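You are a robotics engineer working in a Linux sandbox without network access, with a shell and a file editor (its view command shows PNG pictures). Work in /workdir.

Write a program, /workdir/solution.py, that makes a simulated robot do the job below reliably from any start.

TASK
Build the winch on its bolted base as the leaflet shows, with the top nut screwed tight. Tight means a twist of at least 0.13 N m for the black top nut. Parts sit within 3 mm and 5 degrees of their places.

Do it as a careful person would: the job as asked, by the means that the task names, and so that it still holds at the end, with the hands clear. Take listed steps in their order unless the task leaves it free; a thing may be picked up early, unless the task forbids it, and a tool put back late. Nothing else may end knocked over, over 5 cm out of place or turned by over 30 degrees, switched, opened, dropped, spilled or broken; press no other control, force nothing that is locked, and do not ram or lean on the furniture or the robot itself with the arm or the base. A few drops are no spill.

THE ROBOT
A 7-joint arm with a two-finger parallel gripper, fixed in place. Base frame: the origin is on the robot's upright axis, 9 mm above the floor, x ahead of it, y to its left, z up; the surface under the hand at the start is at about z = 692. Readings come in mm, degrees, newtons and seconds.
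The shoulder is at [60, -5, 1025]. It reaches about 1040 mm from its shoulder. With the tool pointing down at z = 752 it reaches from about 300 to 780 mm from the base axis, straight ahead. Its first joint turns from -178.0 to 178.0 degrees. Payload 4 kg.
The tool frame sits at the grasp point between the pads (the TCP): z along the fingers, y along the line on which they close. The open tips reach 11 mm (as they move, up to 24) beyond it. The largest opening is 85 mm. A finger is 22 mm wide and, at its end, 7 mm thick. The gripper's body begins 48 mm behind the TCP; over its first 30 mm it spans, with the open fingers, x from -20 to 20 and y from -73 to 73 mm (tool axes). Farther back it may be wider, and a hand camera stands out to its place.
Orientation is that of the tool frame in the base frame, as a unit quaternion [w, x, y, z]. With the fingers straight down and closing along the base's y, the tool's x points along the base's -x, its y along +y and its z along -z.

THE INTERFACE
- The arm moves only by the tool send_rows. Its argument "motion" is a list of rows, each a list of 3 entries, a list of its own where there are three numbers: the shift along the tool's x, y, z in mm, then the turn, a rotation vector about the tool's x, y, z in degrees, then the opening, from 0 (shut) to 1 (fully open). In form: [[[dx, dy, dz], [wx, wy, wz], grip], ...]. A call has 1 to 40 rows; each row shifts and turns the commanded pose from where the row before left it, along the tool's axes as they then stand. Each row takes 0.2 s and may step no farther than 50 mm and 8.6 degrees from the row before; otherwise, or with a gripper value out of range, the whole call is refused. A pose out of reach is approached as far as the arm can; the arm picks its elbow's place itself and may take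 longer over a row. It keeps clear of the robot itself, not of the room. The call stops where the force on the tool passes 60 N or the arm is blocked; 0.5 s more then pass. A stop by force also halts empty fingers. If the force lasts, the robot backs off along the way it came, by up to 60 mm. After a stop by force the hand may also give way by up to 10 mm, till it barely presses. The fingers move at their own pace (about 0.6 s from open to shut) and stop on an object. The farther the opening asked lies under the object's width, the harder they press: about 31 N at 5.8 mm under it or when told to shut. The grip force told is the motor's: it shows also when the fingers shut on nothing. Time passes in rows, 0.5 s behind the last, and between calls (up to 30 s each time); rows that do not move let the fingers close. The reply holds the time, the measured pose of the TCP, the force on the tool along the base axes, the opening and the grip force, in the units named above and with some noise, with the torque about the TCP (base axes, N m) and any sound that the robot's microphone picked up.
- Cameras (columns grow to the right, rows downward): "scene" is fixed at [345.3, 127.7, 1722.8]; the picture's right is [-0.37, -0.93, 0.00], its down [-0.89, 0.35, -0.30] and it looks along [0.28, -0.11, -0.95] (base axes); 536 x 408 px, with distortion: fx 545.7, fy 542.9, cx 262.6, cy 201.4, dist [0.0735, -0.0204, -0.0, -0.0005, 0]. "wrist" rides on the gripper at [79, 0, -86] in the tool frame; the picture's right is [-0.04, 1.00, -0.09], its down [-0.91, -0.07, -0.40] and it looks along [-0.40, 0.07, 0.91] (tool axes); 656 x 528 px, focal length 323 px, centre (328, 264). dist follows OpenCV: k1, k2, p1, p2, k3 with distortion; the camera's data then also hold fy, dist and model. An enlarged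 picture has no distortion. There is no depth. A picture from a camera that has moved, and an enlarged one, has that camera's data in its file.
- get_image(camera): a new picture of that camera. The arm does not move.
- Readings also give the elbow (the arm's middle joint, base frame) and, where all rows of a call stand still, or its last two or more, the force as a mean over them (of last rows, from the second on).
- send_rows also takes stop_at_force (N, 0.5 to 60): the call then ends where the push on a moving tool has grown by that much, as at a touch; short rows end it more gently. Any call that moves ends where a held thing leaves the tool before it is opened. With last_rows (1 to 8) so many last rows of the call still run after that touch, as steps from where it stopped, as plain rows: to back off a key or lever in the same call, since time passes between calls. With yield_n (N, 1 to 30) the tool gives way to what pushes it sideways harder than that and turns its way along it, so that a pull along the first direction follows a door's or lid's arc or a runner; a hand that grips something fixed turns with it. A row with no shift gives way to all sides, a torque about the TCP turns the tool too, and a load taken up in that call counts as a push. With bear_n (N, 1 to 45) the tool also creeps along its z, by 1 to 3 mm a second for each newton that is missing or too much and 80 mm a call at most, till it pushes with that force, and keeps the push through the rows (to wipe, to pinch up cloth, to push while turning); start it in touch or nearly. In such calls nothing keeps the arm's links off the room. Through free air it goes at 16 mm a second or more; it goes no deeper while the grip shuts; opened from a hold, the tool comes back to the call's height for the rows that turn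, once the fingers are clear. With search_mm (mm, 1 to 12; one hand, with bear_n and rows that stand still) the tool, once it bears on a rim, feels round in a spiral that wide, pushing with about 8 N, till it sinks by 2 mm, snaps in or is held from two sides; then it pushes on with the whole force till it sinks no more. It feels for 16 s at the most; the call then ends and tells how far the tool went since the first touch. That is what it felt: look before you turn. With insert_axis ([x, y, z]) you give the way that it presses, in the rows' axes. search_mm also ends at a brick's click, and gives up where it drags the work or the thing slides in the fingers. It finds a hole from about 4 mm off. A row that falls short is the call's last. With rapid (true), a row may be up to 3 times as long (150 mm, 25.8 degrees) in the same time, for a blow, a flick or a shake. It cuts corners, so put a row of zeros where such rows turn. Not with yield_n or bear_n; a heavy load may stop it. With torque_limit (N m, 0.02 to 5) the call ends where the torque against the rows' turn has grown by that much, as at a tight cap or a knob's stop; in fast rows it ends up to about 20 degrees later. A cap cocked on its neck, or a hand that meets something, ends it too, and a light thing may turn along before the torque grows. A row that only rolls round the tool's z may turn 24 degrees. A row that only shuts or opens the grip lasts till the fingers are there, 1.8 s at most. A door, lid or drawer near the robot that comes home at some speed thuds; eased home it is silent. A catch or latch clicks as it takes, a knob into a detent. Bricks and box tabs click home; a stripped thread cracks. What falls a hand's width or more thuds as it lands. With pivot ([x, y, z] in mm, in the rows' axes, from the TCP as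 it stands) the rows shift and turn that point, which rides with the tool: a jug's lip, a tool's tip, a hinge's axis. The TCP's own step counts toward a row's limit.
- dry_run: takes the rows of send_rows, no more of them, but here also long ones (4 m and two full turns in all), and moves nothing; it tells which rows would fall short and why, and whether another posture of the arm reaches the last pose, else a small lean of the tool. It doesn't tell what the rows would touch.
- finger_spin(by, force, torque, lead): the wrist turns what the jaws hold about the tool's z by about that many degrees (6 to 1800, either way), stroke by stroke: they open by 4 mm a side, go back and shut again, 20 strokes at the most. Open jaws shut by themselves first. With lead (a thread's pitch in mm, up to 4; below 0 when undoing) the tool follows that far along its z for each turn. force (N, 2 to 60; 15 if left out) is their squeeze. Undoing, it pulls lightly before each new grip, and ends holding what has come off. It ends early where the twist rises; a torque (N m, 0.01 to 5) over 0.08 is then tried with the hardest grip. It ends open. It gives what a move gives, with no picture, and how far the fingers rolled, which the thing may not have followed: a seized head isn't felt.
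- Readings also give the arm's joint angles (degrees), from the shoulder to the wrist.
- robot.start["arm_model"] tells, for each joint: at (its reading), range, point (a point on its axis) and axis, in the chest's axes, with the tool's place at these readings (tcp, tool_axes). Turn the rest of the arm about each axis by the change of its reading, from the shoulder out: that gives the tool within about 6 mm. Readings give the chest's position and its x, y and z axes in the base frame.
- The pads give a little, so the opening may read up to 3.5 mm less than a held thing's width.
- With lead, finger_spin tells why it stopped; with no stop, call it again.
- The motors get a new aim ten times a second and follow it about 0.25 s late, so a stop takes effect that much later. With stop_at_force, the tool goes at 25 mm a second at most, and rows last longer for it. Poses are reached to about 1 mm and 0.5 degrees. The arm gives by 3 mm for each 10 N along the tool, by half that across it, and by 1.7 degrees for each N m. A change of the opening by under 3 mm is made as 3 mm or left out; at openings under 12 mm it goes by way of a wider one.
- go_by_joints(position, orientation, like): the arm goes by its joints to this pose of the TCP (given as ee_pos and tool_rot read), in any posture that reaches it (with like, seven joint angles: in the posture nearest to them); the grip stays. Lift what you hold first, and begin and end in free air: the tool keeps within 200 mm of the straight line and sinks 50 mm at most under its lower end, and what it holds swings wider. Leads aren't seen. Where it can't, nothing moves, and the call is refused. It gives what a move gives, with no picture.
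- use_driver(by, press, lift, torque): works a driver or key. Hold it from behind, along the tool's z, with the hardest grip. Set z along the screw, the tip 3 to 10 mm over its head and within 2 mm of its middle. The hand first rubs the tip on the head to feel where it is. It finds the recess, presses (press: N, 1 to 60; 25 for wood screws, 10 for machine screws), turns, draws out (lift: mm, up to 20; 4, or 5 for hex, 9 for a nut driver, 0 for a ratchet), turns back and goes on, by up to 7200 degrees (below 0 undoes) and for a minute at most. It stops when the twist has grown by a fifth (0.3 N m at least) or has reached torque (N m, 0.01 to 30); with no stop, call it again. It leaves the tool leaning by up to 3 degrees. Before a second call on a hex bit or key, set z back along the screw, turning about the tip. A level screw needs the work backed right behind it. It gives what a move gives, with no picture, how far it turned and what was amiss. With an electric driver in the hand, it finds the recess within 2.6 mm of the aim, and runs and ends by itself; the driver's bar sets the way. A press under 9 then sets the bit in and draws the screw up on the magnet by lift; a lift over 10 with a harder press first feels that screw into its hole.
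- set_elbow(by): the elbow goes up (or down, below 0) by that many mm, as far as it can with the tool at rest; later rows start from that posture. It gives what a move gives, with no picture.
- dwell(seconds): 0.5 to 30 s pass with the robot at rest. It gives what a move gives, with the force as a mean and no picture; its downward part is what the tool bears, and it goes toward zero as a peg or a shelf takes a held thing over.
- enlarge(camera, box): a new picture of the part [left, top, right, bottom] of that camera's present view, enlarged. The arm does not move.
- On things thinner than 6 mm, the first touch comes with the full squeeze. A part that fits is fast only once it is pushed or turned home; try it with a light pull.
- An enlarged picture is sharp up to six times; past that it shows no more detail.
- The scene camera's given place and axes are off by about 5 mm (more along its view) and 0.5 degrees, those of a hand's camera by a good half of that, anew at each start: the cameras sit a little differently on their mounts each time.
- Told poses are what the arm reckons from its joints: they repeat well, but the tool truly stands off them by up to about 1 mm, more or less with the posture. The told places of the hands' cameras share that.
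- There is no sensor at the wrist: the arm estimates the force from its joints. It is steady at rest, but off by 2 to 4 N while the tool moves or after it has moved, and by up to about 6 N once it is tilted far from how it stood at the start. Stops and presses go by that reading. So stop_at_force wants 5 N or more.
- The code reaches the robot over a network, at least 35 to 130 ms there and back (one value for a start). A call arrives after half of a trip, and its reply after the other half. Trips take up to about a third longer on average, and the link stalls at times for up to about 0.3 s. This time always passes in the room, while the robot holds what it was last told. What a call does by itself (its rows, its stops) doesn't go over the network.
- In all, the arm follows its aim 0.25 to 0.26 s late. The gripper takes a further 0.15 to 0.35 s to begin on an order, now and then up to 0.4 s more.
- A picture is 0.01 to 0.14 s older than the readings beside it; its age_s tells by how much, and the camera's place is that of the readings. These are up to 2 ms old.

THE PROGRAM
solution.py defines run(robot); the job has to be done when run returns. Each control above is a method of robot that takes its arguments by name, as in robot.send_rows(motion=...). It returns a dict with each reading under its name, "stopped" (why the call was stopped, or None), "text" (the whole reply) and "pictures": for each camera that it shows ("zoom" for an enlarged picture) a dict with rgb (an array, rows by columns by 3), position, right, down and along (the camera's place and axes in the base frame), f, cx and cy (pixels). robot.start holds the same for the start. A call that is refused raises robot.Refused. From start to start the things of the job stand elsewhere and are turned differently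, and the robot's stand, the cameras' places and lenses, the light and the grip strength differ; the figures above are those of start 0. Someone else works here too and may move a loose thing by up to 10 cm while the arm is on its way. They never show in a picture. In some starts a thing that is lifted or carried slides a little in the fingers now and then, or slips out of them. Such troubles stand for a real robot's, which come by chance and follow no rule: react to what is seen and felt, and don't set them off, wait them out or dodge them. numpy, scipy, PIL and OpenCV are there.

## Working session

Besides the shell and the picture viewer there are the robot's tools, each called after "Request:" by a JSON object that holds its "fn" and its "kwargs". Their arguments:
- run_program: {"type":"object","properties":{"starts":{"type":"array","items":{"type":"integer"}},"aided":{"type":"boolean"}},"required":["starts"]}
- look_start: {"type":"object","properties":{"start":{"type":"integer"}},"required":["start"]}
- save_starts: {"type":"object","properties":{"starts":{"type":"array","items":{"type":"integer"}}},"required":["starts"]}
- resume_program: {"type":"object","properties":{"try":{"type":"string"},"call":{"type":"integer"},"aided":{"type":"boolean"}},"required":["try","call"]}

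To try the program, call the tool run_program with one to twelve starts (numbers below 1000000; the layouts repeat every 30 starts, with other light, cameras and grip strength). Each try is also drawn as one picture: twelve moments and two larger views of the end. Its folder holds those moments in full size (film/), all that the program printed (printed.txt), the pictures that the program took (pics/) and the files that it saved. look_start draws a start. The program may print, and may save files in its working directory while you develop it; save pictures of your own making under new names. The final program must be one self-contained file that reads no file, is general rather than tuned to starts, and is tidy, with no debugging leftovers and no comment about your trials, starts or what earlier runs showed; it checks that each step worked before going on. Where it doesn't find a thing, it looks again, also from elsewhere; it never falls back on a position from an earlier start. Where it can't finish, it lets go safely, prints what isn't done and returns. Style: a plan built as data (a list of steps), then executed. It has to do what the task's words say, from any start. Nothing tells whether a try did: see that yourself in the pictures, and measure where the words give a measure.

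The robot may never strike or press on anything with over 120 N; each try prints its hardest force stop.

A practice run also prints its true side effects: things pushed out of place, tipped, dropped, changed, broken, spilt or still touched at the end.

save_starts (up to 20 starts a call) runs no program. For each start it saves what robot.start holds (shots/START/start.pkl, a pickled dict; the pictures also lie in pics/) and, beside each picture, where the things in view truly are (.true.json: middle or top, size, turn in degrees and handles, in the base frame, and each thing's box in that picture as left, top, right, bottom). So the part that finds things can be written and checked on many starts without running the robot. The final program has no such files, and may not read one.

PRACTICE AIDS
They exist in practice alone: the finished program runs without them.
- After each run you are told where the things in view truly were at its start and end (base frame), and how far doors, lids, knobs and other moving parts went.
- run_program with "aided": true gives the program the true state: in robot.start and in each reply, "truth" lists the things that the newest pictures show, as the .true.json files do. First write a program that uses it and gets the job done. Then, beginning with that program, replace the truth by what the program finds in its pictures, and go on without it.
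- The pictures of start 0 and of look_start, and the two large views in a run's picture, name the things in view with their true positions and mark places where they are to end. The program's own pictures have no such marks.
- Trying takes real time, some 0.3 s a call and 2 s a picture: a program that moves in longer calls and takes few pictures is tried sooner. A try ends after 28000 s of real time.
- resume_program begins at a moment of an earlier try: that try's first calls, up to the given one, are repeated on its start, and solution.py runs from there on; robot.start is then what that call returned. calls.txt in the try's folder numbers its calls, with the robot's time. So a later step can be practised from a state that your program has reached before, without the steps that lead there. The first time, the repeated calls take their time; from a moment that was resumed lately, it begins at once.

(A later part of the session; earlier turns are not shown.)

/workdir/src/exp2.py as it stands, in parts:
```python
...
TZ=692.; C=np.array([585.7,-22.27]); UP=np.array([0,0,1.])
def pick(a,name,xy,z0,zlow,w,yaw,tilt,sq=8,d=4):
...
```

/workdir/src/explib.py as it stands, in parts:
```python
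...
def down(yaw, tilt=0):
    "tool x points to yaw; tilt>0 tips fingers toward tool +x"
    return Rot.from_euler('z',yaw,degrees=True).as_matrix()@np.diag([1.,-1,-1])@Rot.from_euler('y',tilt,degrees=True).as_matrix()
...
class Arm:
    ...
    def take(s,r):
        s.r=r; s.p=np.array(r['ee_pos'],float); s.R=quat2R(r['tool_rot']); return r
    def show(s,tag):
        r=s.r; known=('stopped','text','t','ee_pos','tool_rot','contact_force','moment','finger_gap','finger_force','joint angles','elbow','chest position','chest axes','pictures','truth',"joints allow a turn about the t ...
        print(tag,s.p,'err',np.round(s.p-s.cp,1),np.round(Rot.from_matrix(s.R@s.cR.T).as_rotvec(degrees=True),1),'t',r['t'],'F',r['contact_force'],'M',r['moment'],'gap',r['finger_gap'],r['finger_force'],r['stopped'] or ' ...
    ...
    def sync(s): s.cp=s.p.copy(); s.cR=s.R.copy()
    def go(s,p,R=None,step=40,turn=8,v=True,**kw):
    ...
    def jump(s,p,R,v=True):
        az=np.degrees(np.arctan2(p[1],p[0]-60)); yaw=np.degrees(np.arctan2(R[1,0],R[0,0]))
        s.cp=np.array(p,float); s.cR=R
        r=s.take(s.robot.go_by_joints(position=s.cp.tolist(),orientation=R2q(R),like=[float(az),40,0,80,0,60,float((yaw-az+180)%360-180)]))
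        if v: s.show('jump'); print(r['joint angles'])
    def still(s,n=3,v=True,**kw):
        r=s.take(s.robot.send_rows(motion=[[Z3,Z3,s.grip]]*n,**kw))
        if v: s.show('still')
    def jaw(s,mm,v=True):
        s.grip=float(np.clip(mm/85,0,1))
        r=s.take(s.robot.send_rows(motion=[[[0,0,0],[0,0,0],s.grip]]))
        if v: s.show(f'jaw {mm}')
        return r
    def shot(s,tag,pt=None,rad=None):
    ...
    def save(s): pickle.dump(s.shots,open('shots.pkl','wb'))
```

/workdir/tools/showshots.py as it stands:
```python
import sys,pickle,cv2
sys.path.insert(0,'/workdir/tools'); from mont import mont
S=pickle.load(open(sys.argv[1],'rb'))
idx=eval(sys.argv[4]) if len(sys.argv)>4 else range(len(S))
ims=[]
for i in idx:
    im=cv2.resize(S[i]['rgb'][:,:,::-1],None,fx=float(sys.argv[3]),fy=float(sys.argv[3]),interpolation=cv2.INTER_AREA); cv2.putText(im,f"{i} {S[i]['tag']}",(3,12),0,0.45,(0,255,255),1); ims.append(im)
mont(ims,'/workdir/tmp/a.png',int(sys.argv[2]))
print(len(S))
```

Request:
{"fn": "resume_program", "kwargs": {"try": "008_start0", "call": 229, "aided": true}}

```text
start 0: the program ran to its end; ended at 530 s after 29 calls; force stops 0; side effects: the hand isn't clear of wi arm; picture: runs/009_start0/film.png
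truly, at the start (base frame, mm): brass gear middle [678.0, -92.0, 697.0], turned -173.0 degrees; brass gear middle [524.0, 159.0, 697.0], turned -1.0 degrees; white thrust washer middle [554.0, -142.0, 712.0], turned -91.0 degrees; roller bearing middle [726.0, -67.0, 699.0], turned 82.0 degrees; roller bearing middle [561.0, 388.0, 699.0], turned 167.0 degrees; blue spacer middle [765.0, 294.0, 696.0], turned -45.0 degrees; winch drum middle [689.0, 142.0, 720.0], turned 3.0 degrees; black lower jaw middle [536.0, 312.0, 699.0], turned 111.0 degrees; red stripper ring middle [384.0, -223.0, 696.0], turned 85.0 degrees; silver upper jaw middle [643.0, -289.0, 697.0], turned 12.0 degrees; feeder arm middle [506.0, -19.0, 705.0], turned -142.0 degrees; winch spindle middle [360.0, -159.0, 730.0], turned -106.0 degrees; black top nut middle [466.0, 241.0, 698.0], turned -80.0 degrees; wooden parts holder middle [534.0, -218.0, 711.0], turned -105.0 degrees
truly, at the end (base frame, mm): winch drum middle [586.0, -22.0, 741.0], turned -47.0 degrees; black lower jaw middle [587.0, -23.0, 776.0], turned 30.0 degrees; silver upper jaw middle [586.0, -22.0, 788.0], turned 28.0 degrees; feeder arm middle [584.0, -35.0, 788.0], turned -101.0 degrees; winch spindle middle [360.0, -159.0, 730.0], turned -106.0 degrees; black top nut middle [586.0, -22.0, 809.0], turned -106.0 degrees; wooden parts holder middle [534.0, -218.0, 711.0], turned -105.0 degrees; winch leaflet middle [881.0, -90.0, 823.0], turned -99.0 degrees
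e row's line, as far along as the tool got 
bottom at [ -0.   -0.1 115.4] seat 108.0
still [585.5 -22.3 833.3] err [0. 0. 0.] [-0.2  0.   0.1] t 391.7 F [1.4, 0.7, 0.6] M [0.02, 0.36, 0.09] gap 35.8 28.7  
[('feeder arm', [584.0, -35.0, 788.0], -101.0, 0, [775.0, 801.0]), ('black top nut', [586.0, -22.0, 813.0], -106.0, 0, [807.0, 819.0])]
spin [586.2 -22.3 832.4] err [0. 0. 0.] [0. 0. 0.] t 400.9 F [0.8, -1.0, -0.5] M [0.29, 0.07, 0.07] gap 54.4 0.0  {'fingers rolled': 180.0, 'strokes': 2}
[('feeder arm', [584.0, -35.0, 788.0], -101.0, 0, [775.0, 801.0]), ('black top nut', [586.0, -22.0, 812.0], 74.0, 0, [806.0, 818.0])]
t: 400.9
ee_pos: [586.2, -22.3, 832.4]
tool_rot: [-0.001, -0.001, 1.0, 0.003]
contact_force: [0.8, -1.0, -0.5]
mean force: [0.83, -0.88, -0.46]
moment: [0.29, 0.07, 0.07]
finger_gap: 54.4
finger_force: 0.0
joint angles: [22.5, 48.0, 44.7, 87.8, -37.4, 60.1, -148.0]
elbow: [354.2, 114.1, 1303.2]
chest position: [-0.1, 0.1, 1024.8]
chest axes: [[1.0, 0.0, 0.0], [0.0, 1.0, 0.0], [0.0, 0.0, 1.0]]
fingers rolled: 180.0
strokes: 2
spin [586.  -22.1 831.9] err [0. 0. 0.] [0. 0. 0.] t 426.7 F [1.4, -0.4, -2.2] M [0.2, 0.15, 0.07] gap 54.4 0.2  {'fingers rolled': 180.0, 'strokes': 3}
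[('feeder arm', [584.0, -35.0, 788.0], -101.0, 0, [775.0, 801.0]), ('black top nut', [586.0, -22.0, 812.0], -106.0, 0, [806.0, 818.0])]
spin [585.9 -22.  831.5] err [0. 0. 0.] [0. 0. 0.] t 452.6 F [0.3, -2.1, 0.0] M [0.4, 0.11, -0.06] gap 54.1 0.1  {'fingers rolled': 180.0, 'strokes': 3}
[('feeder arm', [584.0, -35.0, 788.0], -101.0, 0, [775.0, 801.0]), ('black top nut', [586.0, -22.0, 811.0], 75.0, 0, [805.0, 817.0])]
spin [585.8 -22.2 830.8] err [0. 0. 0.] [0. 0. 0.] t 478.0 F [1.1, 0.5, -1.1] M [0.07, 0.19, 0.06] gap 54.1 0.1  {'fingers rolled': 180.0, 'strokes': 3}
[('feeder arm', [584.0, -35.0, 788.0], -101.0, 0, [775.0, 801.0]), ('black top nut', [586.0, -22.0, 810.0], -105.0, 0, [804.0, 816.0])]
spin [585.5 -22.  830.7] err [0. 0. 0.] [0. 0. 0.] t 503.5 F [0.8, -1.1, 0.3] M [0.29, 0.13, 0.01] gap 54.1 0.2  {'fingers rolled': 180.0, 'strokes': 3}
[('feeder arm', [584.0, -35.0, 788.0], -101.0, 0, [775.0, 801.0]), ('black top nut', [586.0, -22.0, 810.0], 75.0, 0, [803.0, 816.0])]
spin [586.1 -21.9 830.3] err [0. 0. 0.] [0. 0. 0.] t 529.6 F [1.0, 0.5, -2.1] M [0.06, 0.22, 0.01] gap 54.1 0.0  {'fingers rolled': 180.0, 'strokes': 3}
[('feeder arm', [584.0, -35.0, 788.0], -101.0, 0, [775.0, 801.0]), ('black top nut', [586.0, -22.0, 809.0], -106.0, 0, [803.0, 815.0])]
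```

```bash
cd /workdir; d=$(ls -d runs/* | tail -1); echo $d; cat $d/printed.txt | cut -c1-400| head -28; python3 tools/showshots.py $d/shots.pkl 5 0.4 "range(1,len(S))"
```

```text
runs/009_start0
--- pick nut
go [465.4 241.2 718. ] err [0.  0.  0.2] [-0.2 -0.1  0.3] t 380.8 F [-0.6, 1.6, -1.0] M [-0.08, -0.05, 0.04] gap 48.6 0.1  
jaw 28.5 [465.2 241.2 717.9] err [-0.2  0.   0.1] [-0.2 -0.1  0.3] t 382.7 F [-0.5, 1.6, -1.0] M [-0.08, -0.04, 0.05] gap 36.8 30.1  
go [465.9 241.2 748.1] err [0.5 0.  0.3] [-0.2 -0.1  0.1] t 383.9 F [-0.1, -0.8, -3.8] M [0.33, -0.07, 0.01] gap 36.8 30.1  
--- place nut
go [585.7 -22.2 841.6] err [ 0.2  0.1 -0.3] [-0.2  0.   0.1] t 388.5 F [1.9, -0.5, -0.9] M [0.16, 0.33, 0.06] gap 35.8 29.1  
go [585.5 -22.3 833.3] err [-0.  -0.   9.4] [-0.2  0.   0.1] t 390.4 F [1.4, 0.8, 0.7] M [0.01, 0.35, 0.08] gap 35.8 28.9 stopped in row 6: the force on the tool changed by as much as was asked; the commanded pose now lies on the row's line, as far along as the tool got 
bottom at [ -0.   -0.1 115.4] seat 108.0
still [585.5 -22.3 833.3] err [0. 0. 0.] [-0.2  0.   0.1] t 391.7 F [1.4, 0.7, 0.6] M [0.02, 0.36, 0.09] gap 35.8 28.7  
[('feeder arm', [584.0, -35.0, 788.0], -101.0, 0, [775.0, 801.0]), ('black top nut', [586.0, -22.0, 813.0], -106.0, 0, [807.0, 819.0])]
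spin [586.2 -22.3 832.4] err [0. 0. 0.] [0. 0. 0.] t 400.9 F [0.8, -1.0, -0.5] M [0.29, 0.07, 0.07] gap 54.4 0.0  {'fingers rolled': 180.0, 'strokes': 2}
[('feeder arm', [584.0, -35.0, 788.0], -101.0, 0, [775.0, 801.0]), ('black top nut', [586.0, -22.0, 812.0], 74.0, 0, [806.0, 818.0])]
t: 400.9
ee_pos: [586.2, -22.3, 832.4]
tool_rot: [-0.001, -0.001, 1.0, 0.003]
contact_force: [0.8, -1.0, -0.5]
mean force: [0.83, -0.88, -0.46]
moment: [0.29, 0.07, 0.07]
finger_gap: 54.4
finger_force: 0.0
joint angles: [22.5, 48.0, 44.7, 87.8, -37.4, 60.1, -148.0]
elbow: [354.2, 114.1, 1303.2]
chest position: [-0.1, 0.1, 1024.8]
chest axes: [[1.0, 0.0, 0.0], [0.0, 1.0, 0.0], [0.0, 0.0, 1.0]]
fingers rolled: 180.0
strokes: 2
spin [586.  -22.1 831.9] err [0. 0. 0.] [0. 0. 0.] t 426.7 F [1.4, -0.4, -2.2] M [0.2, 0.15, 0.07] gap 54.4 0.2  {'fingers rolled': 180.0, 'strokes': 3}
[('feeder arm', [584.0, -35.0, 788.0], -101.0, 0, [775.0, 801.0]), ('black top nut', [586.0, -22.0, 812.0], -106.0, 0, [806.0, 818.0])]
11
```

View /workdir/tmp/a.png

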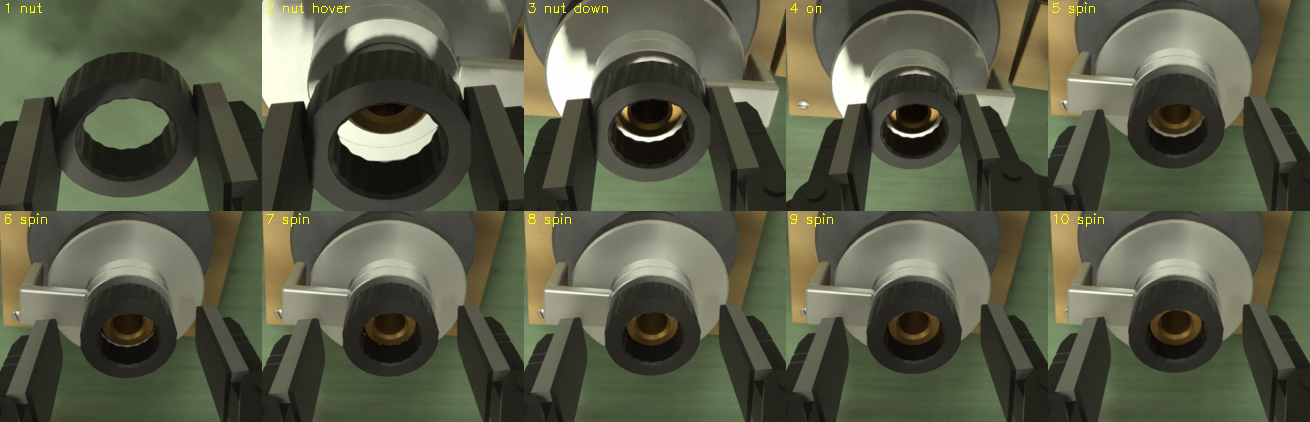

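```bash
cd /workdir; cat src/explib.py src/exp2.py > solution.py; cat >> solution.py <<'EOF'
def run(robot):
    a=Arm(robot); a.shot('start')
    def tr(tag):
        print([(t['name'],t['centre'],t['yaw'],t['tilt'],t['foot_top_z']) for t in a.shot(tag,np.r_[C,805],45)['truth'] if 'nut' in t['name'] or 'feeder' in t['name'] or 'spindle' in t['name']])
    try:
        a.go(a.cp+UP*50,v=False)
        a.jump(np.r_[C,880],down(120),v=False); a.go(np.r_[C,829.5],v=False)
        done=False
        for k in range(4):
            a.jaw(28,v=False)
            for yaw in range(80,-121,-40):
                r=a.go(a.cp-UP*1.5/9,down(yaw),turn=8,v=False,torque_limit=0.3); print(k,yaw,r['moment'],r['contact_force'],r['joint angles'][6])
                if r['stopped']: done=True; break
            tr('spin')
            if done: break
            a.jaw(48,v=False); a.go(a.cp,down(0),turn=20,v=False); a.go(a.cp,down(120),turn=20,v=False)
        a.sync(); a.still(); a.jaw(48)
        r=a.take(robot.finger_spin(by=60,lead=1.5,torque=0.3)); a.sync(); a.show('spin'); tr('spin'); print(r['text'][-200:])
        a.go(a.cp+UP*50,v=False)
        pick(a,'spindle',[358.8,-158.3],TZ,TZ+62,21.6,-28,0); a.go(np.r_[a.cp[:2],960],v=False)
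        R=down(0); at=lambda z:np.r_[C,z]-R@a.held
        a.jump(at(TZ+170),R,v=False); a.go(at(TZ+130)); a.shot('hover',np.r_[C,TZ+150],60); a.go(at(TZ+55),step=3,stop_at_force=12);print('bottom at',(a.p+a.R@a.held-[*C,TZ]).round(1)); a.jaw(40); a.go(a.cp+UP*60); tr('end')
    finally: a.save()
EOF
```

```text
(no output)
```

Request:
{"fn": "resume_program", "kwargs": {"try": "009_start0", "call": 258, "aided": true}}

```text
start 0: the program ran to its end; ended at 599 s after 32 calls; force stops 0; side effects: none; picture: runs/010_start0/film.png
truly, at the start (base frame, mm): brass gear middle [678.0, -92.0, 697.0], turned -173.0 degrees; brass gear middle [524.0, 159.0, 697.0], turned -1.0 degrees; white thrust washer middle [554.0, -142.0, 712.0], turned -91.0 degrees; roller bearing middle [726.0, -67.0, 699.0], turned 82.0 degrees; roller bearing middle [561.0, 388.0, 699.0], turned 167.0 degrees; blue spacer middle [765.0, 294.0, 696.0], turned -45.0 degrees; winch drum middle [689.0, 142.0, 720.0], turned 3.0 degrees; black lower jaw middle [536.0, 312.0, 699.0], turned 111.0 degrees; red stripper ring middle [384.0, -223.0, 696.0], turned 85.0 degrees; silver upper jaw middle [643.0, -289.0, 697.0], turned 12.0 degrees; feeder arm middle [506.0, -19.0, 705.0], turned -142.0 degrees; winch spindle middle [360.0, -159.0, 730.0], turned -106.0 degrees; black top nut middle [466.0, 241.0, 698.0], turned -80.0 degrees; wooden parts holder middle [534.0, -218.0, 711.0], turned -105.0 degrees
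truly, at the end (base frame, mm): winch drum middle [586.0, -22.0, 741.0], turned -47.0 degrees; black lower jaw middle [587.0, -23.0, 776.0], turned 30.0 degrees; silver upper jaw middle [586.0, -22.0, 788.0], turned 28.0 degrees; feeder arm middle [584.0, -35.0, 788.0], turned -101.0 degrees; winch spindle middle [587.0, -22.0, 788.0], turned -76.0 degrees; black top nut middle [586.0, -22.0, 808.0], turned 74.0 degrees; wooden parts holder middle [534.0, -218.0, 711.0], turned -105.0 degrees; winch leaflet middle [881.0, -90.0, 823.0], turned -99.0 degrees
3] [0.6, -0.4, -1.8] -11.3
go [586.1 -22.2 829.3] err [0.4 0.1 0.6] [ 0.1 -0.1 20.7] t 556.1 F [0.0, -1.1, -1.7] M [0.32, 0.09, -0.1] gap 35.8 30.2 stopped in row 3: the torque grew by the amount asked; the commanded pose is now the measured one 
0 -80 [0.32, 0.09, -0.1] [0.0, -1.1, -1.7] -27.4
[('feeder arm', [584.0, -35.0, 788.0], -101.0, 0, [775.0, 801.0]), ('black top nut', [586.0, -22.0, 808.0], 74.0, 0, [802.0, 814.0])]
still [586.1 -22.2 829.3] err [0. 0. 0.] [0. 0. 0.] t 557.4 F [0.0, -1.2, -1.7] M [0.34, 0.08, -0.1] gap 35.8 30.1  
jaw 48 [586.2 -22.2 829.4] err [0.1 0.  0.1] [-0.  -0.   0.3] t 558.6 F [-0.1, -1.4, -1.6] M [0.38, 0.04, 0.06] gap 48.3 0.1  
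spin [586.3 -22.4 829.2] err [0. 0. 0.] [0. 0. 0.] t 571.0 F [-0.1, -0.9, -0.7] M [0.32, -0.05, 0.01] gap 53.8 0.0 the twist at the wrist rose to the torque asked for {'fingers rolled': 2.0, 'strokes': 2}
[('feeder arm', [584.0, -35.0, 788.0], -101.0, 0, [775.0, 801.0]), ('black top nut', [586.0, -22.0, 808.0], 74.0, 0, [802.0, 814.0])]
 1299.1]
chest position: [-0.1, 0.1, 1024.8]
chest axes: [[1.0, 0.0, 0.0], [0.0, 1.0, 0.0], [0.0, 0.0, 1.0]]
fingers rolled: 2.0
strokes: 2
stopped: the twist at the wrist rose to the torque asked for
--- pick spindle
go [ 358.9 -158.2  778.1] err [0.1 0.1 0.1] [0.  0.1 0.1] t 580.7 F [0.3, -0.6, -0.8] M [0.15, 0.05, 0.12] gap 33.6 0.0  
jaw 13.600000000000001 [ 358.9 -158.1  778.2] err [0.1 0.2 0.2] [0.  0.1 0.1] t 582.7 F [0.4, -0.6, -0.7] M [0.15, 0.06, 0.12] gap 21.1 30.2  
go [ 358.8 -158.2  808. ] err [ 0.   0.1 -0. ] [0.  0.1 0.1] t 583.9 F [0.8, -0.8, -4.0] M [0.16, 0.11, -0.08] gap 21.1 29.9  
go [585.4 -22.  908.7] err [-0.1  0.3  0.5] [ 0.2 -0.1 -0.1] t 589.9 F [0.7, -1.5, -2.2] M [0.34, 0.16, 0.03] gap 21.1 30.5  
go [585.8 -22.5 838.7] err [ 0.3 -0.2  5.5] [ 0.2  0.  -0.1] t 596.0 F [-0.1, -1.2, 0.4] M [0.26, 0.13, 0.16] gap 21.1 29.8 stopped in row 25: the force on the tool changed by as much as was asked; the commanded pose now lies on the row's line, as far along as the tool got 
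bottom at [ 0.3  0.1 60.5]
jaw 40 [585.8 -22.5 838.7] err [0. 0. 0.] [ 0.2  0.  -0.1] t 597.2 F [0.2, -1.5, -0.1] M [0.3, 0.09, 0.18] gap 40.0 0.2  
go [585.6 -22.5 899. ] err [-0.2  0.   0.3] [ 0.2 -0.1 -0.1] t 598.4 F [0.4, -1.5, 0.3] M [0.38, 0.14, -0.01] gap 40.0 0.0  
[('feeder arm', [584.0, -35.0, 788.0], -101.0, 0, [775.0, 801.0]), ('winch spindle', [587.0, -22.0, 788.0], -76.0, 0, [749.0, 826.0]), ('black top nut', [586.0, -22.0, 808.0], 74.0, 0, [802.0, 814.0])]
```

```bash
cd /workdir; d=$(ls -d runs/* | tail -1); echo $d; cat $d/printed.txt | cut -c1-300| head -20; python3 tools/showshots.py $d/shots.pkl 4 0.5 "range(2,len(S))"
```

```text
runs/010_start0
0 80 [0.19, 0.28, 0.06] [2.8, -0.8, -1.5] 88.6
0 40 [0.3, 0.18, -0.05] [1.6, -2.0, -2.5] 55.5
0 0 [0.09, -0.03, 0.15] [-0.4, -0.7, -0.3] 22.8
0 -40 [0.12, 0.12, -0.03] [0.6, -0.4, -1.8] -11.3
go [586.1 -22.2 829.3] err [0.4 0.1 0.6] [ 0.1 -0.1 20.7] t 556.1 F [0.0, -1.1, -1.7] M [0.32, 0.09, -0.1] gap 35.8 30.2 stopped in row 3: the torque grew by the amount asked; the commanded pose is now the measured one 
0 -80 [0.32, 0.09, -0.1] [0.0, -1.1, -1.7] -27.4
[('feeder arm', [584.0, -35.0, 788.0], -101.0, 0, [775.0, 801.0]), ('black top nut', [586.0, -22.0, 808.0], 74.0, 0, [802.0, 814.0])]
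still [586.1 -22.2 829.3] err [0. 0. 0.] [0. 0. 0.] t 557.4 F [0.0, -1.2, -1.7] M [0.34, 0.08, -0.1] gap 35.8 30.1  
jaw 48 [586.2 -22.2 829.4] err [0.1 0.  0.1] [-0.  -0.   0.3] t 558.6 F [-0.1, -1.4, -1.6] M [0.38, 0.04, 0.06] gap 48.3 0.1  
spin [586.3 -22.4 829.2] err [0. 0. 0.] [0. 0. 0.] t 571.0 F [-0.1, -0.9, -0.7] M [0.32, -0.05, 0.01] gap 53.8 0.0 the twist at the wrist rose to the torque asked for {'fingers rolled': 2.0, 'strokes': 2}
[('feeder arm', [584.0, -35.0, 788.0], -101.0, 0, [775.0, 801.0]), ('black top nut', [586.0, -22.0, 808.0], 74.0, 0, [802.0, 814.0])]
 1299.1]
chest position: [-0.1, 0.1, 1024.8]
chest axes: [[1.0, 0.0, 0.0], [0.0, 1.0, 0.0], [0.0, 0.0, 1.0]]
fingers rolled: 2.0
strokes: 2
stopped: the twist at the wrist rose to the torque asked for
--- pick spindle
go [ 358.9 -158.2  778.1] err [0.1 0.1 0.1] [0.  0.1 0.1] t 580.7 F [0.3, -0.6, -0.8] M [0.15, 0.05, 0.12] gap 33.6 0.0  
jaw 13.600000000000001 [ 358.9 -158.1  778.2] err [0.1 0.2 0.2] [0.  0.1 0.1] t 582.7 F [0.4, -0.6, -0.7] M [0.15, 0.06, 0.12] gap 21.1 30.2  
6
```

View /workdir/tmp/a.png

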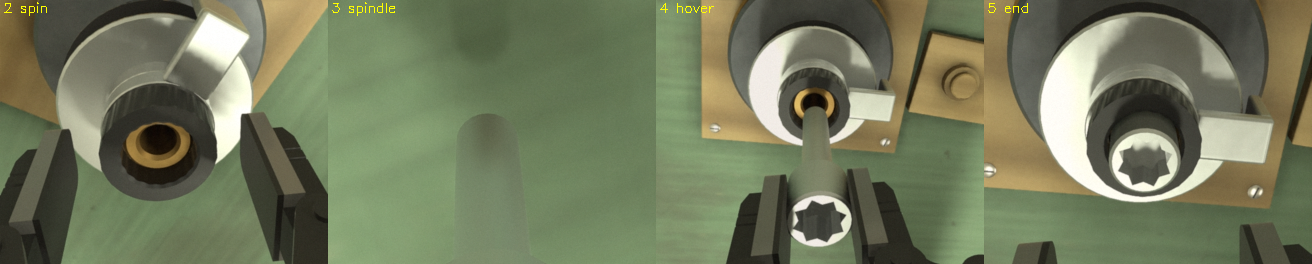

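```bash
cd /workdir
cat src/explib.py src/exp2.py > solution.py; cat >> solution.py <<'EOF'
def run(robot):
    a=Arm(robot); a.shot('start')
    def tr(tag):
        print([(t['name'],t['centre'],t['yaw'],t['tilt'],t['foot_top_z']) for t in a.shot(tag,np.r_[C,805],45)['truth'] if 'nut' in t['name'] or 'feeder' in t['name']])
    print(a.r['joint angles']); a.take(robot.set_elbow(by=200)); a.show('elbow'); print(a.r['joint angles'])
    try: a.take(robot.set_elbow(by=200)); a.show('elbow'); print(a.r['joint angles'])
    except robot.Refused as e: print('refused',e)
    for b in ([0,0,328,264],[328,264,656,528],[-30,-30,100,100],[300,200,320,220],[100.5,100.5,200.5,150.5]):
        try:
            p=robot.enlarge(camera='wrist',box=b)['pictures']['zoom']; print(b,p['f'],p['cx'],p['cy'],p['rgb'].shape)
        except robot.Refused as e: print('refused',e)
    for T in (0.4,0.5,0.7,1.0,1.5):
        r=a.take(robot.finger_spin(by=40,lead=1.5,torque=T)); a.sync(); a.show(f'spin {T}'); tr('spin')
EOF
grep -n finger_spin runs/010_start0/calls.txt | tail -1
```

```text
272:272 571.0 s finger_spin
```

Request:
{"fn": "resume_program", "kwargs": {"try": "010_start0", "call": 272, "aided": true}}

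```text
start 0: the program ran to its end; ended at 627 s after 18 calls; force stops 0; side effects: the hand isn't clear of wi arm; picture: runs/011_start0/film.png
truly, at the start (base frame, mm): brass gear middle [678.0, -92.0, 697.0], turned -173.0 degrees; brass gear middle [524.0, 159.0, 697.0], turned -1.0 degrees; white thrust washer middle [554.0, -142.0, 712.0], turned -91.0 degrees; roller bearing middle [726.0, -67.0, 699.0], turned 82.0 degrees; roller bearing middle [561.0, 388.0, 699.0], turned 167.0 degrees; blue spacer middle [765.0, 294.0, 696.0], turned -45.0 degrees; winch drum middle [689.0, 142.0, 720.0], turned 3.0 degrees; black lower jaw middle [536.0, 312.0, 699.0], turned 111.0 degrees; red stripper ring middle [384.0, -223.0, 696.0], turned 85.0 degrees; silver upper jaw middle [643.0, -289.0, 697.0], turned 12.0 degrees; feeder arm middle [506.0, -19.0, 705.0], turned -142.0 degrees; winch spindle middle [360.0, -159.0, 730.0], turned -106.0 degrees; black top nut middle [466.0, 241.0, 698.0], turned -80.0 degrees; wooden parts holder middle [534.0, -218.0, 711.0], turned -105.0 degrees
truly, at the end (base frame, mm): winch drum middle [586.0, -22.0, 741.0], turned -47.0 degrees; black lower jaw middle [587.0, -23.0, 776.0], turned 30.0 degrees; silver upper jaw middle [586.0, -22.0, 788.0], turned 28.0 degrees; feeder arm middle [584.0, -35.0, 788.0], turned -101.0 degrees; winch spindle middle [360.0, -159.0, 730.0], turned -106.0 degrees; black top nut middle [586.0, -22.0, 808.0], turned 70.0 degrees; wooden parts holder middle [534.0, -218.0, 711.0], turned -105.0 degrees; winch leaflet middle [881.0, -90.0, 823.0], turned -99.0 degrees
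[23.1, 48.6, 45.7, 87.9, -38.3, 60.1, -35.1]
elbow [586.6 -22.7 829.5] err [ 0.3 -0.2  0.3] [-0.2 -0.   0.2] t 573.1 F [0.5, -0.7, -1.5] M [0.12, 0.17, 0.08] gap 53.8 0.1  {'out of reach, approached as far as the arm can': 'row 1'}
[5.5, 42.5, 13.7, 87.1, -11.6, 51.9, -55.7]
elbow [586.2 -22.7 829.2] err [-0.1 -0.2  0. ] [-0.2 -0.   0.1] t 574.0 F [0.5, -0.6, -1.5] M [0.1, 0.15, 0.09] gap 53.8 0.1  {'out of reach, approached as far as the arm can': 'row 1'}
[5.6, 42.5, 13.7, 87.1, -11.7, 52.0, -55.7]
[0, 0, 328, 264] 645.7 656.0 528.0 (528, 656, 3)
[328, 264, 656, 528] 645.7 0.0 0.0 (528, 656, 3)
refused -30 is not a number from 0 to 656
[300, 200, 320, 220] 5165.7 616.0 1128.0 (528, 656, 3)
[100.5, 100.5, 200.5, 150.5] 2117.9 1492.4 1172.6 (528, 656, 3)
spin 0.4 [586.  -22.3 829.3] err [0. 0. 0.] [0. 0. 0.] t 587.6 F [0.5, -0.5, -1.9] M [0.22, 0.1, 0.06] gap 55.0 0.1 the twist at the wrist rose to the torque asked for {'fingers rolled': 2.0, 'strokes': 2}
[('feeder arm', [584.0, -35.0, 788.0], -101.0, 0, [775.0, 801.0]), ('black top nut', [586.0, -22.0, 808.0], 72.0, 0, [802.0, 814.0])]
spin 0.5 [585.9 -21.7 829.6] err [0. 0. 0.] [0. 0. 0.] t 600.3 F [0.4, -1.6, 0.0] M [0.44, 0.11, -0.01] gap 55.0 0.1 the twist at the wrist rose to the torque asked for {'fingers rolled': 8.0, 'strokes': 2}
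[('feeder arm', [584.0, -35.0, 788.0], -101.0, 0, [775.0, 801.0]), ('black top nut', [586.0, -22.0, 808.0], 71.0, 0, [802.0, 814.0])]
spin 0.7 [586.  -21.5 829.7] err [0. 0. 0.] [0. 0. 0.] t 612.9 F [1.7, -1.5, -1.0] M [0.4, 0.23, 0.11] gap 54.1 0.0 the twist at the wrist rose to the torque asked for {'fingers rolled': 7.0, 'strokes': 2}
[('feeder arm', [584.0, -35.0, 788.0], -101.0, 0, [775.0, 801.0]), ('black top nut', [586.0, -22.0, 808.0], 73.0, 0, [802.0, 814.0])]
spin 1.0 [586.1 -21.4 829.6] err [0. 0. 0.] [0. 0. 0.] t 620.0 F [1.0, 0.0, -1.7] M [0.12, 0.19, 0.07] gap 55.0 0.0  {'fingers rolled': 40.0, 'strokes': 1}
[('feeder arm', [584.0, -35.0, 788.0], -101.0, 0, [775.0, 801.0]), ('black top nut', [586.0, -22.0, 808.0], 70.0, 0, [802.0, 814.0])]
spin 1.5 [586.9 -22.2 829.9] err [0. 0. 0.] [0. 0. 0.] t 626.8 F [0.8, -0.3, -1.1] M [0.16, 0.04, 0.03] gap 55.0 0.0  {'fingers rolled': 40.0, 'strokes': 1}
[('feeder arm', [584.0, -35.0, 788.0], -101.0, 0, [775.0, 801.0]), ('black top nut', [586.0, -22.0, 808.0], 70.0, 0, [802.0, 814.0])]
```

```bash
cd /workdir; df -h . | tail -1
mkdir -p src/parts; cat > src/parts/00_head.py <<'EOF'
"""Builds the sheet winch on its bolted base, in the order of the leaflet.

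Lengths are in mm and angles in degrees. The things are found by fitting their shapes to the
edges in pictures of the hand camera, which is first calibrated on the top of the winch's post.
"""
from collections import namedtuple
from functools import lru_cache
from itertools import product

import cv2
import numpy as np
from scipy import ndimage
from scipy.optimize import least_squares
from scipy.spatial.transform import Rotation


class Trouble(Exception):
    """A step didn't work; it may be tried again."""


class Slipped(Trouble):
    """The held part has left the fingers."""


# ---------------------------------------------------------------- geometry

UP = np.array([0.0, 0.0, 1.0])


def turn(vector):
    return Rotation.from_rotvec(vector, degrees=True).as_matrix()


def turn_vector(matrix):
    return Rotation.from_matrix(matrix).as_rotvec(degrees=True)


def wrap(angle):
    return (angle + 180.0) % 360.0 - 180.0


def heading(vector):
    return float(np.degrees(np.arctan2(vector[1], vector[0])))


def polar(radius, angle, z=0.0):
    return np.array([radius * np.cos(np.radians(angle)), radius * np.sin(np.radians(angle)), z])


def length(vectors):
    return np.linalg.norm(vectors, axis=-1)


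def unit(vectors):
    return vectors / np.maximum(length(vectors), 1e-9)[..., None]


def angle_between(a, b):
    return float(np.degrees(np.arccos(np.clip(unit(a) @ unit(b), -1, 1))))


def swing(a, b):
    """The smallest turn that takes direction a to direction b."""
    return turn(unit(np.cross(a, b)) * angle_between(a, b))


def steps(reach, step):
    """Evenly spaced values from -reach to reach, with zero among them."""
    count = int(np.ceil(reach / step))
    return np.arange(-count, count + 1) * float(step)


def grid(*axes):
    return np.stack(np.meshgrid(*axes, indexing="ij"), -1).reshape(-1, len(axes))


def pointing_down(yaw, tilt=0.0):
    """Tool axes with the camera's side toward yaw and the fingers tipped that way by tilt."""
    return turn([0, 0, yaw]) @ np.diag([1.0, -1.0, -1.0]) @ turn([0, tilt, 0])


class Pose:
    """A place p and axes R."""

    def __init__(self, p, R=None):
        self.p = np.array(p, float)
        self.R = np.eye(3) if R is None else np.array(R, float)

    def __matmul__(self, other):
        return Pose(self.apply(other.p), self.R @ other.R)

    def apply(self, points):
        return np.asarray(points) @ self.R.T + self.p

    def inverse(self):
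        return Pose(-self.R.T @ self.p, self.R.T)

    def shifted(self, by):
        return Pose(self.p + by, self.R)

    def at_height(self, z):
        return Pose([self.p[0], self.p[1], z], self.R)

    @property
    def yaw(self):
        return heading(self.R[:, 0])

    @property
    def lean(self):
        return angle_between(self.R[:, 2], UP)

EOF
cat > src/parts/10_hand.py <<'EOF'

# ---------------------------------------------------------------- the robot's own shape

FULL_GAP = 85.0
PAD_HALF_WIDTH = 11.0
SHOULDER = np.array([60.0, 0.0, 1025.0])
UPPER_ARM, FOREARM, WRIST_TO_TCP = 420.8, 314.4, 309.5


def tip_reach(gap):
    """How far the finger tips stand beyond the TCP at this opening."""
    return 24.3 - 57.15 + np.sqrt(57.15 ** 2 - (gap / 2 - 5.2) ** 2)


def wedge(near, far):
    """The corners of a block between two rectangles, each given as (x0, x1, y0, y1, z)."""
    return np.array([[[[x, y, face[4]] for y in face[2:4]] for x in face[:2]] for face in (near, far)], float)


def finger_blocks(gap):
    half, tip = gap / 2, tip_reach(gap)
    knuckle = (-15, 15, half - 2, half + 32, tip - 47)
    link = (-20, 20, half * 0.75 - 2, half + 34, tip - 57)
    finger = [wedge((-11, 11, half, half + 7.5, tip), (-11, 11, half, half + 7.5, tip - 38)),
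              wedge((-8, 8, half + 7, half + 13, tip - 5.5), (-8, 8, half + 7, half + 14, tip - 38)),
              wedge((-15, 15, half, half + 16, tip - 38), knuckle),
              wedge(knuckle, link),
              wedge(link, (-20, 20, 6, 72, -85))]
    palm = wedge((-15, 15, -24, 24, -48), (-15, 15, -42, 42, -85))
    return finger + [block * [1, -1, 1] for block in finger] + [palm]


BODY_BLOCKS = [wedge((-15, 15, -72, 72, -85), (-15, 15, -72, 72, -100)),
               wedge((-38, 38, -38, 38, -100), (-44, 44, -44, 44, -310)),
               wedge((-53, -28, -18, 18, -85), (-53, -28, -18, 18, -122)),
               wedge((64, 104, -22, 22, -78), (38, 106, -22, 22, -120)),
               wedge((30, 82, -46, 46, -143), (30, 82, -46, 46, -168))]


def block_points(block, spacing):
    """Points all over the faces of a block."""
    ramps = []
    for axis in range(3):
        t = np.linspace(0, 1, int(length(np.diff(block, axis=axis)).max() / spacing) + 2)
        ramps.append(np.stack([1 - t, t], 1))
    points = np.einsum("ai,bj,ck,ijkx->abcx", *ramps, block)
    outside = np.ones(points.shape[:3], bool)
    outside[1:-1, 1:-1, 1:-1] = False
    return points[outside]


@lru_cache(maxsize=None)
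def hand_points(gap):
    """Points on the hand at this opening, in the tool frame."""
    fingers = [block_points(b, 3.0 if b[..., 2].max() > 0 else 7.0) for b in finger_blocks(gap)]
    return np.concatenate(fingers + [block_points(b, 14.0) for b in BODY_BLOCKS])


def arm_joints(tool):
    """The places of elbow and wrist with the elbow up, or None where the tool is out of reach."""
    wrist = tool.apply([0, 0, -WRIST_TO_TCP])
    span = length(wrist - SHOULDER)
    if not 265 < span < 722 or length(wrist[:2] - SHOULDER[:2]) < 200:
        return None
    along = unit(wrist - SHOULDER)
    run_out = (UPPER_ARM ** 2 - FOREARM ** 2 + span ** 2) / (2 * span)
    elbow = SHOULDER + along * run_out + unit(UP - along * along[2]) * np.sqrt(UPPER_ARM ** 2 - run_out ** 2)
    return (elbow, wrist) if angle_between(wrist - elbow, tool.R[:, 2]) < 110 else None


def azimuth(point):
    return heading(point[:2] - SHOULDER[:2])


def twist(tool):
    """The tool's yaw against the arm's direction; the last joint is mid-range at zero."""
    return wrap(tool.yaw - azimuth(tool.p))


def way(start, end, step=40.0):
    """Poses from start to end that go round the shoulder and keep the last joint in its range."""
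    sweep = wrap(azimuth(end.p) - azimuth(start.p))
    spin = sweep + twist(end) - twist(start)
    first, last = (turn([0, 0, -pose.yaw]) @ pose.R for pose in (start, end))
    tip = turn_vector(first.T @ last)
    radii = [length(pose.p[:2] - SHOULDER[:2]) for pose in (start, end)]
    rise = end.p[2] - start.p[2]
    distance = length([np.radians(sweep) * max(radii), radii[1] - radii[0], rise])
    count = max(1, int(np.ceil(max(distance / step, (abs(spin) + length(tip)) / 7.5))))
    poses = []
    for t in np.arange(1, count + 1) / count:
        place = polar(radii[0] + t * (radii[1] - radii[0]), azimuth(start.p) + t * sweep, start.p[2] + t * rise)
        axes = turn([0, 0, start.yaw + t * spin]) @ first @ turn(t * tip)
        poses.append(Pose(place + SHOULDER * [1, 1, 0], axes))
    return poses

EOF
cat > src/parts/40_arm.py <<'EOF'

# ---------------------------------------------------------------- the arm

class Arm:
    """Moves the tool to poses of the base frame and keeps the newest readings."""

    def __init__(self, robot):
        self.robot = robot
        self.read(robot.start)
        self.aim = self.tool
        self.opening = min(self.gap, FULL_GAP)

    def read(self, reply):
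        w, x, y, z = reply["tool_rot"]
        self.tool = Pose(reply["ee_pos"], Rotation.from_quat([x, y, z, w]).as_matrix())
        self.gap = reply["finger_gap"]
        self.force = np.array(reply["contact_force"])
        self.joints = reply["joint angles"]
        return reply

    def follow(self, poses, **options):
        """Goes through the poses, one row each. Returns why the move was stopped, if it was."""
        for first in range(0, len(poses), 40):
            start, rows = self.aim, []
            for pose in poses[first:first + 40]:
                step = self.aim.inverse() @ pose
                rows.append([step.p.tolist(), turn_vector(step.R).tolist(), self.opening / FULL_GAP])
                self.aim = pose
            stopped = self.read(self.robot.send_rows(motion=rows, **options))["stopped"]
            miss = self.aim.inverse() @ self.tool
            if stopped and "on the row's line" in stopped:
                line = unit(self.aim.p - start.p)
                self.aim = Pose(start.p + line * (line @ (self.tool.p - start.p)), start.R)
                return stopped
            if stopped or length(miss.p) > 8 or length(turn_vector(miss.R)) > 3:
                self.aim = self.tool
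                return stopped or "the arm fell short"
        return None

    def move(self, goal, step=40.0, **options):
        return self.follow(way(self.aim, goal, step), **options)

    def go_by_joints(self, goal):
        """Goes to the pose in the posture with the elbow up and the wrist unwound."""
        x, y, z, w = Rotation.from_matrix(goal.R).as_quat().tolist()
        like = [azimuth(goal.p), 35, 0, 85, 0, 50, -twist(goal)]
        reply = self.read(self.robot.go_by_joints(position=goal.p.tolist(), orientation=[w, x, y, z], like=like))
        self.aim = self.tool if reply["stopped"] else goal
        return reply["stopped"]

    def set_gap(self, gap):
        self.opening = float(np.clip(gap, 0, FULL_GAP))
        self.read(self.robot.send_rows(motion=[[[0, 0, 0], [0, 0, 0], self.opening / FULL_GAP]]))

EOF
cat > src/survey_exp.py <<'EOF'
def run(robot):
    arm=Arm(robot); sc=robot.start['pictures']['scene']; z=arm.tool.p[2]
    c=sc['position']+sc['along']*(z-330-sc['position'][2])/sc['along'][2]; az=azimuth(c); print('centre',c,az)
    st=[Pose(polar(r,az+d,z)+[60,0,0],pointing_down(az+d,t)) for r,d,t in ((340,0,0),(340,-35,0),(520,-26,10),(520,0,10),(520,26,10),(340,35,0))]
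    print(arm.move(arm.aim.shifted(UP*50)))
    print(arm.go_by_joints(st[0].shifted(UP*50)),arm.joints)
    for s in st:
        print(arm.move(s),arm.joints,(arm.tool.p-s.p).round(1),arm_joints(s) is not None)
        for y in (0,264):
            for x in (0,328): robot.enlarge(camera='wrist',box=[x,y,x+328,y+264])
EOF
cat > src/dev.py <<'EOF'


_real_run = run
def run(robot):
    import pickle, time
    log = []
    def strip(r):
        return {k: ({c: {a: b for a, b in p.items() if a != 'rgb'} for c, p in v.items()} if k == 'pictures' else v) for k, v in r.items()}
    class Rec:
        start = robot.start
        Refused = robot.Refused
        def __getattr__(self, name):
            def call(**kw):
                try:
                    r = getattr(robot, name)(**kw)
                except robot.Refused as e:
                    log.append((name, kw, str(e))); print('  #%d REFUSED' % (len(log) - 1), name, str(e)[:150]); raise
                log.append((name, kw, strip(r)))
                odd = [l for l in r['text'].split('\n') if any(w in l for w in ('sound', 'thud', 'crack', 'reach', 'left'))]
                if odd: print('  #%d' % (len(log) - 1), odd)
                return r
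            return call
    log.append(('start', {}, strip(robot.start)))
    globals()['dbg'] = lambda *a: print('  #%d' % (len(log) - 1), *a)
    t0 = time.time()
    try:
        _real_run(Rec())
    finally:
        pickle.dump(log, open('log.pkl', 'wb'))
        print(' ' * 2500)
        print('real %.0f s, cpu %.0f s' % (time.time() - t0, time.process_time()), globals().get('SUMMARY', ''))
EOF
cat src/parts/{00,10,40}*.py src/survey_exp.py src/dev.py > solution.py
```

```text
/dev/vda        252G  1.8G   80G   3% /
```

Request:
{"fn": "run_program", "kwargs": {"starts": [0,1,2,3,5,7,8,9,10,11], "aided": true}}

```text
start 0: the program ran to its end; ended at 24 s after 32 calls; force stops 0; side effects: none; picture: runs/012_start0/film.png
truly, at the start (base frame, mm): brass gear middle [678.0, -92.0, 697.0], turned -173.0 degrees; brass gear middle [524.0, 159.0, 697.0], turned -1.0 degrees; white thrust washer middle [554.0, -142.0, 712.0], turned -91.0 degrees; roller bearing middle [726.0, -67.0, 699.0], turned 82.0 degrees; roller bearing middle [561.0, 388.0, 699.0], turned 167.0 degrees; blue spacer middle [765.0, 294.0, 696.0], turned -45.0 degrees; winch drum middle [689.0, 142.0, 720.0], turned 3.0 degrees; black lower jaw middle [536.0, 312.0, 699.0], turned 111.0 degrees; red stripper ring middle [384.0, -223.0, 696.0], turned 85.0 degrees; silver upper jaw middle [643.0, -289.0, 697.0], turned 12.0 degrees; feeder arm middle [506.0, -19.0, 705.0], turned -142.0 degrees; winch spindle middle [360.0, -159.0, 730.0], turned -106.0 degrees; black top nut middle [466.0, 241.0, 698.0], turned -80.0 degrees; wooden parts holder middle [534.0, -218.0, 711.0], turned -105.0 degrees
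truly, at the end (base frame, mm): brass gear middle [678.0, -92.0, 697.0], turned -173.0 degrees; brass gear middle [524.0, 159.0, 697.0], turned -1.0 degrees; white thrust washer middle [554.0, -142.0, 712.0], turned -91.0 degrees; roller bearing middle [726.0, -67.0, 699.0], turned 82.0 degrees; roller bearing middle [561.0, 388.0, 699.0], turned 167.0 degrees; blue spacer middle [765.0, 294.0, 696.0], turned -45.0 degrees; winch drum middle [689.0, 142.0, 720.0], turned 3.0 degrees; black lower jaw middle [536.0, 312.0, 699.0], turned 111.0 degrees; red stripper ring middle [384.0, -223.0, 696.0], turned 85.0 degrees; silver upper jaw middle [643.0, -289.0, 697.0], turned 12.0 degrees; feeder arm middle [506.0, -19.0, 705.0], turned -142.0 degrees; winch spindle middle [360.0, -159.0, 730.0], turned -106.0 degrees; black top nut middle [466.0, 241.0, 698.0], turned -80.0 degrees
                                                                                                                                                                                                                                                                                                                                                                                                                                                                                                                                                                                                                                                                                                                                                                                                                                                                                                                                                                                                                                                                                                                                                                                                                                                                                                                                                                                                                                                                                                                                                               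                                                                                                                                                                                                                                                                                                                                                                                                                                                                                                                                                                                                                                                                                                                                                                                                                                                                                                                                                                                                                
real 34 s, cpu 1 s

start 1: the program ran to its end; ended at 21 s after 32 calls; force stops 0; side effects: none; picture: runs/012_start1/film.png
truly, at the start (base frame, mm): brass gear middle [188.0, -331.0, 705.0], turned -159.0 degrees; brass gear middle [357.0, -634.0, 705.0], turned 81.0 degrees; white thrust washer middle [-154.0, -364.0, 720.0], turned 170.0 degrees; roller bearing middle [68.0, -340.0, 707.0], turned 92.0 degrees; roller bearing middle [-183.0, -553.0, 707.0], turned 111.0 degrees; blue spacer middle [-100.0, -500.0, 704.0], turned 8.0 degrees; winch drum middle [146.0, -528.0, 727.0], turned 157.0 degrees; black lower jaw middle [-321.0, -536.0, 706.0], turned -1.0 degrees; red stripper ring middle [289.0, -367.0, 704.0], turned -24.0 degrees; silver upper jaw middle [330.0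, -498.0, 705.0], turned 87.0 degrees; feeder arm middle [-112.0, -647.0, 704.0], turned 73.0 degrees; winch spindle middle [-166.0, -596.0, 737.0], turned -73.0 degrees; black top nut middle [275.0, -567.0, 706.0], turned -160.0 degrees; bottle cap middle [466.0, -324.0, 877.0], turned -29.0 degrees; vinegar bottle middle [466.0, -324.0, 791.0], turned -29.0 degrees
truly, at the end (base frame, mm): brass gear middle [188.0, -331.0, 705.0], turned -159.0 degrees; brass gear middle [357.0, -634.0, 705.0], turned 81.0 degrees; white thrust washer middle [-154.0, -364.0, 720.0], turned 170.0 degrees; roller bearing middle [68.0, -340.0, 707.0], turned 92.0 degrees; roller bearing middle [-183.0, -553.0, 707.0], turned 111.0 degrees; blue spacer middle [-100.0, -500.0, 704.0], turned 8.0 degrees; winch drum middle [146.0, -528.0, 727.0], turned 157.0 degrees; black lower jaw middle [-321.0, -536.0, 706.0], turned -1.0 degrees; red stripper ring middle [289.0, -367.0, 704.0], turned -24.0 degrees; silver upper jaw middle [330.0, -498.0, 705.0], turned 87.0 degrees; feeder arm middle [-112.0, -647.0, 704.0], turned 73.0 degrees; winch spindle middle [-166.0, -596.0, 737.0], turned -73.0 degrees; black top nut middle [275.0, -567.0, 706.0], turned -160.0 degrees; bottle cap middle [466.0, -324.0, 877.0], turned -29.0 degrees; vinegar bottle middle [466.0, -324.0, 791.0], turned -29.0 degrees
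                                                                                                                                                                                                                                                                                                                                                                                                                                                                                                                                                                                                                                                                                                                                                                                                                                                                                                                                                                                                                                                                                                                                                                                                                                                                                                                                                                                                                                                                                                                                                                                                                                                                                                                                                                                                                                                                                                                                                                                                                                                                                                                                                                                                                                                                                                                                                                                                                                                                                                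                                                                               
real 34 s, cpu 1 s

start 2: the program ran to its end; ended at 24 s after 32 calls; force stops 0; side effects: none; picture: runs/012_start2/film.png
truly, at the start (base frame, mm): brass gear middle [440.0, 399.0, 753.0], turned -67.0 degrees; brass gear middle [469.0, 201.0, 753.0], turned 110.0 degrees; white thrust washer middle [543.0, -50.0, 769.0], turned 109.0 degrees; roller bearing middle [553.0, 245.0, 755.0], turned -17.0 degrees; roller bearing middle [431.0, 322.0, 755.0], turned -9.0 degrees; blue spacer middle [433.0, 254.0, 752.0], turned 158.0 degrees; winch drum middle [669.0, 415.0, 777.0], turned 179.0 degrees; black lower jaw middle [718.0, 269.0, 755.0], turned 156.0 degrees; red stripper ring middle [723.0, 121.0, 752.0], turned 9.0 degrees; silver upper jaw middle [727.0, -15.0, 753.0], turned 178.0 degrees; feeder arm middle [734.0, 145.0, 752.0], turned -120.0 degrees; winch spindle middle [692.0, -53.0, 788.0], turned 99.0 degrees; black top nut middle [338.0, 38.0, 754.0], turned 65.0 degrees; wooden parts holder middle [582.0, -115.0, 768.0], turned -59.0 degrees
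truly, at the end (base frame, mm): brass gear middle [440.0, 399.0, 753.0], turned -67.0 degrees; brass gear middle [469.0, 201.0, 753.0], turned 110.0 degrees; white thrust washer middle [543.0, -50.0, 769.0], turned 109.0 degrees; roller bearing middle [553.0, 245.0, 755.0], turned -17.0 degrees; roller bearing middle [431.0, 322.0, 755.0], turned -9.0 degrees; blue spacer middle [433.0, 254.0, 752.0], turned 158.0 degrees; winch drum middle [669.0, 415.0, 777.0], turned 179.0 degrees; black lower jaw middle [718.0, 269.0, 755.0], turned 156.0 degrees; red stripper ring middle [723.0, 121.0, 752.0], turned 9.0 degrees; silver upper jaw middle [727.0, -15.0, 753.0], turned 178.0 degrees; feeder arm middle [734.0, 145.0, 752.0], turned -120.0 degrees; winch spindle middle [692.0, -53.0, 788.0], turned 99.0 degrees; black top nut middle [338.0, 38.0, 754.0], turned 65.0 degrees
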